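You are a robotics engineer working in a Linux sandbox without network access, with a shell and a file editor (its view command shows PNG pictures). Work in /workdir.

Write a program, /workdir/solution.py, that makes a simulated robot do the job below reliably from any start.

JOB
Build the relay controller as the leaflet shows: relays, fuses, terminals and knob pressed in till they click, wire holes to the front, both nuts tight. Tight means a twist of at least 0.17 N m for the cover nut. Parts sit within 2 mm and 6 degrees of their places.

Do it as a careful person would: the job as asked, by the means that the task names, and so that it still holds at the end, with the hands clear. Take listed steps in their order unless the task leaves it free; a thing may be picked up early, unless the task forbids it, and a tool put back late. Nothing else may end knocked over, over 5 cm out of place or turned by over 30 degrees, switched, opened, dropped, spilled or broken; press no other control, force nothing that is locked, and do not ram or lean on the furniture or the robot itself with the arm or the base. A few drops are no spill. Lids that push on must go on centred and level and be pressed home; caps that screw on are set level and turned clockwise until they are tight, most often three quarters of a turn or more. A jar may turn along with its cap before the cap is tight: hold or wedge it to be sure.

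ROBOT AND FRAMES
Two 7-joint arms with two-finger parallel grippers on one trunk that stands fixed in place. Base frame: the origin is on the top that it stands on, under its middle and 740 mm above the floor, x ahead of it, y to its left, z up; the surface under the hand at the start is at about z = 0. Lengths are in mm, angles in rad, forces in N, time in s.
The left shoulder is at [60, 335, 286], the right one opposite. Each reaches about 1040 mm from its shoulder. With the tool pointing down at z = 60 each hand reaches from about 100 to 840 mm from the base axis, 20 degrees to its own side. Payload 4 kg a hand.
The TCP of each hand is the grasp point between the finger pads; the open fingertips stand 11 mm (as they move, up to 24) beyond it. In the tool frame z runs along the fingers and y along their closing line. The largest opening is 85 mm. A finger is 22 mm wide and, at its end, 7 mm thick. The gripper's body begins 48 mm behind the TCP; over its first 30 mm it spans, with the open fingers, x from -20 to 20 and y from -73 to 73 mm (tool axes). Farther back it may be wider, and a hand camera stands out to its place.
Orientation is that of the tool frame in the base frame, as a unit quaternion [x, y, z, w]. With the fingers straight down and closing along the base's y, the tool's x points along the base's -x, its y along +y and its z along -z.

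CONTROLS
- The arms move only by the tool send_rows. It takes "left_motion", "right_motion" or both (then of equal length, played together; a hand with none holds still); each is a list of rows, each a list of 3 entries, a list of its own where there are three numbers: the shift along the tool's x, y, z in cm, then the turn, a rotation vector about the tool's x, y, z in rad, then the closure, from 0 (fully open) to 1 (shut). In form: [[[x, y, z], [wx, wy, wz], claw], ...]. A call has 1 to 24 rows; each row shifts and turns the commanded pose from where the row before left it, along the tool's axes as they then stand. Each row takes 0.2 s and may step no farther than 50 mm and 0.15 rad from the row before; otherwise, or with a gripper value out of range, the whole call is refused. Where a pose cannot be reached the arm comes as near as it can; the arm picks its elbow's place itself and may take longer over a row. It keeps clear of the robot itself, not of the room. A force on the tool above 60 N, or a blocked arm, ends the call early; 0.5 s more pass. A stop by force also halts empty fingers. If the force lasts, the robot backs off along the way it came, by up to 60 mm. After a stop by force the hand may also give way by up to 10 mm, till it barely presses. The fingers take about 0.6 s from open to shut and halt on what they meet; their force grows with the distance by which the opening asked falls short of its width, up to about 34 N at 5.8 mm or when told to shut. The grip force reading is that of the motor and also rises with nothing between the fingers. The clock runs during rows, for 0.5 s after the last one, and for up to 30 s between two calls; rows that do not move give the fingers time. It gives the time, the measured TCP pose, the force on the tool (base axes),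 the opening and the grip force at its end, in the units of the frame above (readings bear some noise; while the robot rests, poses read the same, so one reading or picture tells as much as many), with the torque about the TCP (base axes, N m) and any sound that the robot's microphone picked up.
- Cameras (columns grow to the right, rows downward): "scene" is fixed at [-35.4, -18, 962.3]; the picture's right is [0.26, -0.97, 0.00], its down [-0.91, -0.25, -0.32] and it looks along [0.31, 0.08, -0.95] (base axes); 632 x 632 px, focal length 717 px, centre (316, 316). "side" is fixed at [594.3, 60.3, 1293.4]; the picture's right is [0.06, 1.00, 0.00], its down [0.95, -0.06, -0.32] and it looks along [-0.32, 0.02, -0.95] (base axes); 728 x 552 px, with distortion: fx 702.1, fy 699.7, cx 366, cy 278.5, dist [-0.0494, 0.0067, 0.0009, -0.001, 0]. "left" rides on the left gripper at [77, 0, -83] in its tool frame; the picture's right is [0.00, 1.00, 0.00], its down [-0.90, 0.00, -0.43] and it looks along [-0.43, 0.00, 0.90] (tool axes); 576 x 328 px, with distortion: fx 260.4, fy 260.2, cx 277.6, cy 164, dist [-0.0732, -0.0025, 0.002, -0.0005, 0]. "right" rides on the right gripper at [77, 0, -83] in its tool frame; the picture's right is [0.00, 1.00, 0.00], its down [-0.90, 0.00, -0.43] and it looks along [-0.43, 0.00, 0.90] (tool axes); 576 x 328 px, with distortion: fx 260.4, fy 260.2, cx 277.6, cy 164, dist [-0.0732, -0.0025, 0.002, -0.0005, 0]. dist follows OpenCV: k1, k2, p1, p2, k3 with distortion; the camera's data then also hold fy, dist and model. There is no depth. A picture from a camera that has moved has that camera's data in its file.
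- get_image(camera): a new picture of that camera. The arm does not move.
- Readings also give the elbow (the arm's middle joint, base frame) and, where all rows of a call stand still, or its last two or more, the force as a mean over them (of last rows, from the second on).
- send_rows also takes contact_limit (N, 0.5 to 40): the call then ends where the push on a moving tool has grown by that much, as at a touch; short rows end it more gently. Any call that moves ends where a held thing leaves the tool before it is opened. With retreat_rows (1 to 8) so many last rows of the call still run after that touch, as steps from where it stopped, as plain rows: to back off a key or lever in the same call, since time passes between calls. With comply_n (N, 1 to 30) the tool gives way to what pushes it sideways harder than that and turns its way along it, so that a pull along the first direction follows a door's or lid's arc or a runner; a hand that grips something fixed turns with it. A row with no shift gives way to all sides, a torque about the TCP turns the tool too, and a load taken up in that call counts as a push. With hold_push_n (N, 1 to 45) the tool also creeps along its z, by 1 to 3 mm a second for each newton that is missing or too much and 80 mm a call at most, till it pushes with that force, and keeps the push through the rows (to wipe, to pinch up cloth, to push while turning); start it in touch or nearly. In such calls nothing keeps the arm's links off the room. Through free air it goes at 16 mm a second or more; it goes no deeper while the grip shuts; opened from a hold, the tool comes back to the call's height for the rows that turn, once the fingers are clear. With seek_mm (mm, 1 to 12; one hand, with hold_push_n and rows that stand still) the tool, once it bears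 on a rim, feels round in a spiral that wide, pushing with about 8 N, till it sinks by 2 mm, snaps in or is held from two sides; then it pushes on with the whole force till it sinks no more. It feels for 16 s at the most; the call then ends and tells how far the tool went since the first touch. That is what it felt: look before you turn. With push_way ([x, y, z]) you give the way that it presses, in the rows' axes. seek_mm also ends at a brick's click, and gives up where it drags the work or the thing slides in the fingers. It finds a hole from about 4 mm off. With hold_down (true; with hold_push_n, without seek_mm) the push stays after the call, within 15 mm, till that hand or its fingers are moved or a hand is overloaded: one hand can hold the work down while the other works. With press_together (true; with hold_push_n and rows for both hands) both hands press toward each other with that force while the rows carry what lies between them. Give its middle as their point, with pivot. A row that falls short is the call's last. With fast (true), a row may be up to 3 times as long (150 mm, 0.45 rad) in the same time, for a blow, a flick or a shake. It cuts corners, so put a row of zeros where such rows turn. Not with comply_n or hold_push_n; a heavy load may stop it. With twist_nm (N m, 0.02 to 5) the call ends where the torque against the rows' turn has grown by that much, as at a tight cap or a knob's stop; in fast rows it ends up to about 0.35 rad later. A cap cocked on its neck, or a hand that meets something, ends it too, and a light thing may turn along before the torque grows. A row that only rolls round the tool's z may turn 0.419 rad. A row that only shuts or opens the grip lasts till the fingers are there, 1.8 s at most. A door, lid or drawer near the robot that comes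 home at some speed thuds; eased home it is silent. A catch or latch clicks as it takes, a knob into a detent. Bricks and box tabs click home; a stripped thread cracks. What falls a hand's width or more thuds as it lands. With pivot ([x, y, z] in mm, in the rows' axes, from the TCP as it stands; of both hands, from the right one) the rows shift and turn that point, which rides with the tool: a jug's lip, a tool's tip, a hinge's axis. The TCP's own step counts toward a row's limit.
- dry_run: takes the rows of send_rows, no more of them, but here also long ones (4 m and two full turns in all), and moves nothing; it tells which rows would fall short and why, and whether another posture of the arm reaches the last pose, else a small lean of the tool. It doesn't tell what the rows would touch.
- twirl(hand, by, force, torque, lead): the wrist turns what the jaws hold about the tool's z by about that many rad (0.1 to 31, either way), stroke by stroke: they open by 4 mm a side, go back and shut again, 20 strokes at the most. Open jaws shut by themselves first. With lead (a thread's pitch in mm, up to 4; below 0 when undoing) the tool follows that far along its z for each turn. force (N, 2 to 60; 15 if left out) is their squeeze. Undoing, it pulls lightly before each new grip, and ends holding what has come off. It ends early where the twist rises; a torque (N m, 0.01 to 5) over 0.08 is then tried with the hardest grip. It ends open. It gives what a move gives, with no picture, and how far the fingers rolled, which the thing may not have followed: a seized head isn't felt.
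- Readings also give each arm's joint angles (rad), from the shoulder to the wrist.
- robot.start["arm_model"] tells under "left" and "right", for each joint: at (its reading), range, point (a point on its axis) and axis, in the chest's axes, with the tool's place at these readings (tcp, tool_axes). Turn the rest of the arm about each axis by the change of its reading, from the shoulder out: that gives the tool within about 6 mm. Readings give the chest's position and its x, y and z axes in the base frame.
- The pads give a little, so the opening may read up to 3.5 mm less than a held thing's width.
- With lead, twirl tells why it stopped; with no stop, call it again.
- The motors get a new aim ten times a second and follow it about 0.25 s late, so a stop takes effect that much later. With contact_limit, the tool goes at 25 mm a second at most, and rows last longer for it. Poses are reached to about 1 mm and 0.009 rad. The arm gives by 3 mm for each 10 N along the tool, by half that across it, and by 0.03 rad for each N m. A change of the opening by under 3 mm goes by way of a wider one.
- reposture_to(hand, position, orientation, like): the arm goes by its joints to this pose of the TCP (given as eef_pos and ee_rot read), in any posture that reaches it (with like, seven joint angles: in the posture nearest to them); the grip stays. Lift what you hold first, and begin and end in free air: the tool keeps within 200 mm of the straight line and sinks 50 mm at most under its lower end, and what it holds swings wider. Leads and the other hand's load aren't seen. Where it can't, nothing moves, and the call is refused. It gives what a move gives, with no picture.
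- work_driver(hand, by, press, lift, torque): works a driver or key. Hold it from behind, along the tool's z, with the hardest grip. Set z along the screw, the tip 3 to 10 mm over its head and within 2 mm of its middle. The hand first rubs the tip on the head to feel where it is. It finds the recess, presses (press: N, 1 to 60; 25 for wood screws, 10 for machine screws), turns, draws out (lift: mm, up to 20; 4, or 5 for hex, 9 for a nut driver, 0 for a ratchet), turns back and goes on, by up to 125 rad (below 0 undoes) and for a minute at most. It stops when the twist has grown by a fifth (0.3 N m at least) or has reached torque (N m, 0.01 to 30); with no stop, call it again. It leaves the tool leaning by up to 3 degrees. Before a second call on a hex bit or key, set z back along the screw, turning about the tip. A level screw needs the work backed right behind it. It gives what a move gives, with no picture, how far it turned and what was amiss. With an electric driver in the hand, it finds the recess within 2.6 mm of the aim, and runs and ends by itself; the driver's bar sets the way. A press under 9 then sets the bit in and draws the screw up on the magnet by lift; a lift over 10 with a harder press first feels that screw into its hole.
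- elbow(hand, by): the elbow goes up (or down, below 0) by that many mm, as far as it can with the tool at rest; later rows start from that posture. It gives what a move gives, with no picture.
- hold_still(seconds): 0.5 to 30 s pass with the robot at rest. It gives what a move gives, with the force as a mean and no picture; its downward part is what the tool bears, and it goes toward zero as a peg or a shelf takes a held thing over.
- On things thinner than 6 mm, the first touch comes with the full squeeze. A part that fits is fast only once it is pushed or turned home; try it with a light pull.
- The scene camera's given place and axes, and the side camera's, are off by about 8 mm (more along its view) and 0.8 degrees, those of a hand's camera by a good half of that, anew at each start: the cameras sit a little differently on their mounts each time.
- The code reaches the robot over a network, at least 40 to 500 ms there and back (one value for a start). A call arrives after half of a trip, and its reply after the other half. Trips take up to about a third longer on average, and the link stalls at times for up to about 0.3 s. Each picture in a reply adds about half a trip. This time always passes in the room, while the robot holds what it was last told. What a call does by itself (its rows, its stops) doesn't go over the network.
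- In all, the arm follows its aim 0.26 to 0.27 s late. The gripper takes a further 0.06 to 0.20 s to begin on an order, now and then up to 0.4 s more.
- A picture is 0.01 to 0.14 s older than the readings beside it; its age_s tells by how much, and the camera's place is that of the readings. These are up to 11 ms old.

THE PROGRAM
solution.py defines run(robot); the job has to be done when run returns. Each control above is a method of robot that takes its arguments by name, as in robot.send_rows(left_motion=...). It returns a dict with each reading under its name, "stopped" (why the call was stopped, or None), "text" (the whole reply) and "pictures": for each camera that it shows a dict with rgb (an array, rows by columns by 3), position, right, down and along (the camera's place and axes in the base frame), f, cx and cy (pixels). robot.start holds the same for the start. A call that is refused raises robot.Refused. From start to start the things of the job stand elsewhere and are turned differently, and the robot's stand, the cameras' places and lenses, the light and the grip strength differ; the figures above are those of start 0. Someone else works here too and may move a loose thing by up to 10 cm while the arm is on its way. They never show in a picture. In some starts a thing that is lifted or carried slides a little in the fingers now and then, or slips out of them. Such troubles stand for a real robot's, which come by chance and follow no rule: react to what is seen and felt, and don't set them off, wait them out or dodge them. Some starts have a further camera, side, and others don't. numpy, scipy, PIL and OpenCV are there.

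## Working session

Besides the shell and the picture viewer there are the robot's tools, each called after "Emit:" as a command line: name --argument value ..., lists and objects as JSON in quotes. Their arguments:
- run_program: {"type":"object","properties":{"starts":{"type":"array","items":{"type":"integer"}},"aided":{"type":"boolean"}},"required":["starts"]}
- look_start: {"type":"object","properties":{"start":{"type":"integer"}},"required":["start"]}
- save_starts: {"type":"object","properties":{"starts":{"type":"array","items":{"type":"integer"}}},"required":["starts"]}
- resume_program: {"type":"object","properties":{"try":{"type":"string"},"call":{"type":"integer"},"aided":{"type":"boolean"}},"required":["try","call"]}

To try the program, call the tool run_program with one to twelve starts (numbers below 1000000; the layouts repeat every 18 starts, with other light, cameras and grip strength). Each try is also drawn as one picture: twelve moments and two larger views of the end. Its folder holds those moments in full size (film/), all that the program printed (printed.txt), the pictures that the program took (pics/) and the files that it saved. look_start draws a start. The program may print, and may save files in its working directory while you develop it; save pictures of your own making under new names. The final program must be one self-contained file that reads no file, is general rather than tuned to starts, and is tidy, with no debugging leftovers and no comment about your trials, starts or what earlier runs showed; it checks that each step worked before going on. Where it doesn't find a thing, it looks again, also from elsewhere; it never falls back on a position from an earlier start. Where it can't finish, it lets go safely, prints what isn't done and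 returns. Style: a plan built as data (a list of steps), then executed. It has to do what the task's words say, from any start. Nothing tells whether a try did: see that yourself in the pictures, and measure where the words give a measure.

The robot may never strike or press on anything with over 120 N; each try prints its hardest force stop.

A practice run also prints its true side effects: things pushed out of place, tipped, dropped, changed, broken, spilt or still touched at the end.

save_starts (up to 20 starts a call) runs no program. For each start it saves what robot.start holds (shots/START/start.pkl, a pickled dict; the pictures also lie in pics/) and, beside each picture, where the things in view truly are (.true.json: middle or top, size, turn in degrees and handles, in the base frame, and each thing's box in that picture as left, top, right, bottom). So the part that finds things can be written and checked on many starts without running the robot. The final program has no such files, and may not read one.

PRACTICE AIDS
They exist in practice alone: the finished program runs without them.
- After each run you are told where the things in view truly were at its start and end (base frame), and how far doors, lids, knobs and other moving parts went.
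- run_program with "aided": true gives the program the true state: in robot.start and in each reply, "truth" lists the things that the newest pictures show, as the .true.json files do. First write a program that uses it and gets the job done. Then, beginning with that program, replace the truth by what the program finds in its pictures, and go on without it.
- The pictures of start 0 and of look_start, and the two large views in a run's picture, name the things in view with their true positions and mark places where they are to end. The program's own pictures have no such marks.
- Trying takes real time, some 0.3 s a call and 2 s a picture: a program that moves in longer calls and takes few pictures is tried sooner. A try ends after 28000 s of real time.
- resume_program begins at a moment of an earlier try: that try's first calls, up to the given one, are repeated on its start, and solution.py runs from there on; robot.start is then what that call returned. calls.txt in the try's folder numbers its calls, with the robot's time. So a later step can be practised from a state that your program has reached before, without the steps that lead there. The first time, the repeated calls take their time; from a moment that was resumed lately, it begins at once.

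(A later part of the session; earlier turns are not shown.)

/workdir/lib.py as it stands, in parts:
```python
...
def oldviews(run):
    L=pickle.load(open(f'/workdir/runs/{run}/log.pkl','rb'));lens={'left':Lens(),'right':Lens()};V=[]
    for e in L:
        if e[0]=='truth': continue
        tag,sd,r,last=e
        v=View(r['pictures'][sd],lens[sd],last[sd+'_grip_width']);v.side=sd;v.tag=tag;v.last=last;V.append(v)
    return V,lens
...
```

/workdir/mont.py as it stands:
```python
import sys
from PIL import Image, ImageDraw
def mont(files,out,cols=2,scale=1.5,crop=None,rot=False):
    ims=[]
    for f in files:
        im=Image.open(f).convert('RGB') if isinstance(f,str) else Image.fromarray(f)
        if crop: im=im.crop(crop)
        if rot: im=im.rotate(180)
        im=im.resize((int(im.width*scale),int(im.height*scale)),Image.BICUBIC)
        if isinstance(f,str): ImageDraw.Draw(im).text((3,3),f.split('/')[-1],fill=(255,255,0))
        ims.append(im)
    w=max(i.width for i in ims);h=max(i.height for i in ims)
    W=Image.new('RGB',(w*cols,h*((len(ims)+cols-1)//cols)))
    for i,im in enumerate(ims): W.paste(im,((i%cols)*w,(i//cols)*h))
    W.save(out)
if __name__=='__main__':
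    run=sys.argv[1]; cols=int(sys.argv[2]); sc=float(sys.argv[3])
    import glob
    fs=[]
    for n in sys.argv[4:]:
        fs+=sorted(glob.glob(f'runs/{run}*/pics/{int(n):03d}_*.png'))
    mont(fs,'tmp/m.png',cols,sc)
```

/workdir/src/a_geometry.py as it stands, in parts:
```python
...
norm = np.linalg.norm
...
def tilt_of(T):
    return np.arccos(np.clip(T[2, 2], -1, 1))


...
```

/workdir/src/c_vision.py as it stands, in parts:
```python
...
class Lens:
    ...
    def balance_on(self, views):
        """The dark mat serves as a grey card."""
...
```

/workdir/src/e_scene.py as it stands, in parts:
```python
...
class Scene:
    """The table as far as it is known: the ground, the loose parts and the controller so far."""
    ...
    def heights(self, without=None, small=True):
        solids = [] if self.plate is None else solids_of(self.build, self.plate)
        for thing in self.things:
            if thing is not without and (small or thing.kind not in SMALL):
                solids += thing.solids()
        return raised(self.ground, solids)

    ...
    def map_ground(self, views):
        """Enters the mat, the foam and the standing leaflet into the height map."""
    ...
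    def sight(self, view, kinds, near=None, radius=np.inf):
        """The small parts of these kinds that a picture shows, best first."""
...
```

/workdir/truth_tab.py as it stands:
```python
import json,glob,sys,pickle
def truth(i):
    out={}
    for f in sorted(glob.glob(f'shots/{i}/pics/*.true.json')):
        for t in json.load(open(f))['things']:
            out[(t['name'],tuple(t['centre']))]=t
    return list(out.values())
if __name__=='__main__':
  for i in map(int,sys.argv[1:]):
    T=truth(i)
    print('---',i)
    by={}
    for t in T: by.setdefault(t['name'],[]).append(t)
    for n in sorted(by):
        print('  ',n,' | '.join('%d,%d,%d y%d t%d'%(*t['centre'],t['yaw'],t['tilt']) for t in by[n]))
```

```bash
cd /workdir && cat > t.py <<'EOF'
from lib import *
import time
NAME={'plug-in relay':'relay','cover nut':'nut'}
ims=[]
for s in map(int,sys.argv[1:]):
    V,lens=oldviews(f'006_start{s}')
    for sd in lens: lens[sd].balance_on([v for v in V if v.side==sd])
    t=time.time();S=Scene()
    best=lambda L:max([x for x in L if x],key=lambda x:x.score)
    S.plate=best(map(see_plate,V)).pose;S.things=[best(map(see_cover,V)),best(map(see_board,V))]
    t1=time.time();S.map_ground(V);t2=time.time()
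    T=[(NAME.get(x['name'],x['name']),np.array(x['centre'],float),x) for x in truth(s%18) if 'controller' not in x['name']]
    print('---',s,'%.1f %.1f'%(t1-t,t2-t1))
    hit={}
    for i,v in enumerate(V):
        t=time.time()
        F=S.sight(v,SMALL)
        out=[]
        for f in F:
            d=[(norm((f.middle-c)[:2]),j) for j,(n,c,x) in enumerate(T) if n==f.kind]
            if d and min(d)[0]<18: hit.setdefault(min(d)[1],[]).append('%.2f/%d'%(f.score,np.degrees(tilt_of(f.pose))))
            else: out.append('%s %.2f %s t%d'%(f.kind,f.score,np.round(f.middle),np.degrees(tilt_of(f.pose))))
        print(i,v.side,'%.1fs'%(time.time()-t),out)
    for j,(n,c,x) in enumerate(T): print('  ',n,c,x['tilt'],hit.get(j,'MISSED'))
    H=S.heights()[200:900,200:1400][::-1,::-1]
    ims.append(cv2.applyColorMap(np.clip(np.sqrt(H)*25,0,255).astype(np.uint8),cv2.COLORMAP_TURBO))
mont(ims,'tmp/m.png',3,0.4)
EOF
python3 t.py 18 22
```

```text
--- 18 11.0 4.6
0 left 25.5s ['supply terminal 0.73 [434. 314.  49.] t179', 'supply terminal 0.67 [437. 255.  49.] t179', 'knob 0.58 [358. 316.  46.] t89', 'supply terminal 0.56 [437. 288.  49.] t180', 'supply terminal 0.55 [358. 257.  44.] t89', 'nut 0.44 [454. 344.  20.] t89', 'supply terminal 0.43 [287. 318.  16.] t89']
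1 left 19.7s ['green terminal 0.74 [241. 229.  53.] t89', 'supply terminal 0.71 [213. 250.  46.] t89', 'red fuse 0.69 [197. 283.  50.] t0', 'green terminal 0.67 [265. 271.  56.] t180', 'knob 0.66 [185. 258.  48.] t89', 'knob 0.61 [360. 255.  46.] t89', 'nut 0.58 [283. 298.  50.] t89', 'nut 0.54 [204. 233.  50.] t89', 'supply terminal 0.54 [289. 320.  16.] t89', 'blue fuse 0.53 [249. 291.  53.] t89', 'knob 0.52 [355. 318.  46.] t89', 'blue fuse 0.51 [228. 239.  49.] t89', 'nut 0.50 [293. -67.  26.] t89', 'nut 0.47 [389. 278.  77.] t89', 'spacer 0.46 [259. 322.  44.] t89']
2 right 20.2s ['nut 0.57 [ 345. -208.   26.] t89', 'spacer 0.56 [289. 230.  14.] t89', 'spacer 0.49 [361.  16.  30.] t89', 'knob 0.46 [227. 123.  24.] t0']
3 right 18.3s ['spacer 0.62 [ 291. -206.   20.] t89', 'red fuse 0.60 [ 349. -209.   27.] t0', 'spacer 0.58 [ 291. -133.   20.] t89', 'supply terminal 0.46 [304. -12.  15.] t89', 'knob 0.44 [206. 197.  48.] t89', 'nut 0.44 [ 297. -168.   26.] t89', 'nut 0.42 [266. -68.  26.] t89']
4 right 21.9s ['spacer 0.58 [ 289. -228.   20.] t89', 'spacer 0.56 [239. 290.  47.] t89', 'knob 0.51 [182. 236.  48.] t89', 'spacer 0.49 [244. 240.  45.] t89', 'knob 0.47 [361. 305.  46.] t89', 'green terminal 0.47 [263. 248.  56.] t180', 'green terminal 0.46 [239. 208.  52.] t0', 'knob 0.44 [263. 278.  18.] t89']
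5 right 24.8s ['knob 0.57 [424. 252.  46.] t89', 'red fuse 0.54 [ 345. -209.   27.] t0', 'knob 0.52 [425. 306.  46.] t89', 'supply terminal 0.51 [433. 272.  44.] t89', 'spacer 0.48 [242. 292.  47.] t89', 'knob 0.47 [518. -78.  52.] t89', 'green terminal 0.47 [254. 208.  52.] t0', 'knob 0.44 [356. 307.  46.] t89']
   spacer [473.  72.   6.] 90 ['0.67/89', '0.69/89', '0.65/89', '0.75/89']
   spacer [228. -83.  14.] 0 ['0.63/89', '0.65/0', '0.66/89', '0.75/89', '0.63/89']
   spacer [ 449. -120.   14.] 0 ['0.64/0', '0.70/89', '0.69/89', '0.68/89']
   spacer [171.  89.   6.] 0 ['0.70/89', '0.57/89', '0.73/89']
   relay [410. -85.  26.] 0 ['0.82/0', '0.64/0', '0.61/0', '0.80/0']
   relay [ 410. -145.   26.] 0 ['0.78/179', '0.68/0', '0.74/0', '0.77/0']
   relay [ 410. -205.   26.] 0 ['0.75/0', '0.81/0', '0.83/180']
   green terminal [290. -85.  25.] 0 ['0.58/180', '0.72/180', '0.55/0', '0.68/179', '0.75/180', '0.60/180']
   green terminal [ 290. -145.   25.] 0 ['0.59/179', '0.73/180', '0.60/0', '0.61/0', '0.73/179', '0.61/179']
   supply terminal [ 290. -205.   25.] 0 ['0.57/0', '0.59/0', '0.51/0']
   red fuse [350. -85.  24.] 0 ['0.77/89', '0.79/0', '0.54/0', '0.63/0']
   blue fuse [ 350. -145.   24.] 0 ['0.67/89', '0.72/0', '0.52/0', '0.54/0', '0.56/0']
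   nut [222. 128.  15.] 0 ['0.65/0', '0.59/0', '0.71/0', '0.62/0']
   nut [240.  36.  15.] 0 ['0.56/0', '0.60/0', '0.65/89', '0.63/0', '0.78/0', '0.64/0']
--- 22 6.7 3.9
0 left 21.8s ['supply terminal 0.70 [449. 374.  46.] t89', 'knob 0.69 [395. 333.  48.] t89', 'knob 0.65 [364. 382.  48.] t89', 'knob 0.64 [380. 358.  48.] t89', 'supply terminal 0.60 [422. 413.  51.] t180', 'red fuse 0.54 [283. 341.  34.] t89', 'knob 0.53 [275. 367.  32.] t89', 'supply terminal 0.45 [527.  18.  58.] t89', 'spacer 0.43 [ 262. -132.   20.] t89']
1 left 22.0s ['spacer 0.71 [247. 299.  37.] t89', 'green terminal 0.71 [213. 302.  41.] t180', 'knob 0.70 [228. 378.  33.] t89', 'nut 0.70 [194. 379.  34.] t89', 'red fuse 0.69 [277. 341.  34.] t89', 'knob 0.67 [390. 333.  48.] t89', 'green terminal 0.67 [202. 349.  36.] t179', 'knob 0.66 [241. 333.  35.] t89', 'supply terminal 0.57 [264. 385.  35.] t180', 'supply terminal 0.53 [305. 320.  16.] t89', 'nut 0.51 [218. 267.  34.] t89', 'supply terminal 0.51 [375. 364.  51.] t179', 'supply terminal 0.48 [ 259. -138.   22.] t89', 'relay 0.47 [272.  66.  25.] t89', 'supply terminal 0.46 [447. 294.  21.] t180', 'knob 0.42 [268. 364.  32.] t89']
2 right 19.6s ['supply terminal 0.55 [ 446. -149.   16.] t89', 'supply terminal 0.55 [523.   4.  52.] t89', 'red fuse 0.52 [ 348. -204.   27.] t0', 'knob 0.47 [ 234. -139.   10.] t89', 'knob 0.43 [533. 159.  70.] t89', 'spacer 0.42 [280. -67.  20.] t89']
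3 right 15.0s ['spacer 0.63 [ 287. -200.   20.] t89', 'spacer 0.58 [292. -67.  20.] t89', 'knob 0.54 [ 350. -204.   22.] t0', 'supply terminal 0.48 [ 250. -160.   13.] t180', 'supply terminal 0.48 [301. -12.  15.] t89', 'supply terminal 0.48 [ 285. -148.   27.] t180', 'knob 0.44 [226. 150.  18.] t89']
4 right 23.5s ['spacer 0.66 [244. 297.  37.] t89', 'supply terminal 0.61 [232. 335.  38.] t179', 'supply terminal 0.59 [231. 366.  31.] t89', 'green terminal 0.58 [205. 299.  42.] t89', 'spacer 0.58 [ 290. -219.   20.] t89', 'supply terminal 0.53 [265. 357.  29.] t89', 'red fuse 0.51 [271. 331.  34.] t89', 'green terminal 0.48 [199. 345.  37.] t89', 'supply terminal 0.46 [ 283. -139.   27.] t180', 'nut 0.46 [407. -85.  26.] t89', 'knob 0.46 [358. 376.  48.] t89', 'knob 0.45 [374. 352.  48.] t89', 'spacer 0.44 [ 250. -146.    6.] t89']
5 right 23.7s ['supply terminal 0.65 [529.  -2.  53.] t179', 'knob 0.59 [ 347. -203.   24.] t89', 'nut 0.59 [536.  43.  58.] t89', 'red fuse 0.55 [544.  -4.  71.] t0', 'red fuse 0.55 [279. 337.  28.] t89', 'spacer 0.51 [246. 300.  37.] t89', 'supply terminal 0.51 [271. 354.  30.] t89', 'supply terminal 0.51 [248. 316.  35.] t180', 'knob 0.50 [389. 328.  48.] t89', 'knob 0.47 [362. 371.  48.] t89', 'knob 0.44 [378. 345.  48.] t89']
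   spacer [406. 182.  14.] 0 ['0.72/89', '0.76/0', '0.45/89', '0.56/89', '0.67/89']
   spacer [ 601. -182.    6.] 0 ['0.74/0']
   spacer [156. 131.   6.] 0 ['0.73/0', '0.57/89', '0.71/89']
   spacer [ 451. -129.   14.] 0 ['0.65/0', '0.69/89', '0.60/89', '0.76/0']
   relay [410. -85.  26.] 0 ['0.84/179', '0.67/0', '0.82/0']
   relay [ 410. -145.   26.] 0 ['0.82/0', '0.75/0', '0.72/0', '0.81/180']
   relay [ 410. -205.   26.] 0 ['0.83/0', '0.82/0', '0.83/0']
   green terminal [290. -85.  25.] 0 ['0.65/180', '0.79/179', '0.57/0', '0.70/89', '0.74/180', '0.63/180']
   green terminal [ 235. -141.   15.] 90 ['0.68/89', '0.71/89', '0.68/180', '0.69/89', '0.61/89']
   supply terminal [ 290. -205.   25.] 0 ['0.60/89', '0.65/0', '0.56/0']
   red fuse [350. -85.  24.] 0 ['0.79/89', '0.85/0', '0.59/0', '0.72/0', '0.71/0']
   blue fuse [ 350. -145.   24.] 0 ['0.67/89', '0.76/0', '0.51/0', '0.56/0', '0.58/0']
   nut [233. 171.  15.] 0 ['0.56/0', '0.72/0', '0.62/0', '0.59/0', '0.69/0', '0.65/0']
   nut [240.  36.  15.] 0 ['0.58/0', '0.62/0', '0.64/0', '0.65/0', '0.79/0', '0.68/0']
```

```bash
cd /workdir && cat > t2.py <<'EOF'
from lib import *
V,lens=oldviews('005_start4')
V2,_=oldviews('004_start15')
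V3,_=oldviews('005_start5')
mont([v.rgb.astype(np.uint8) for v in (V[0],V[2],V[7],V[10],V2[40],V2[43],V3[1],V3[8])],'tmp/m.png',2,1.3)
EOF
python3 t2.py
```

```text
(no output)
```

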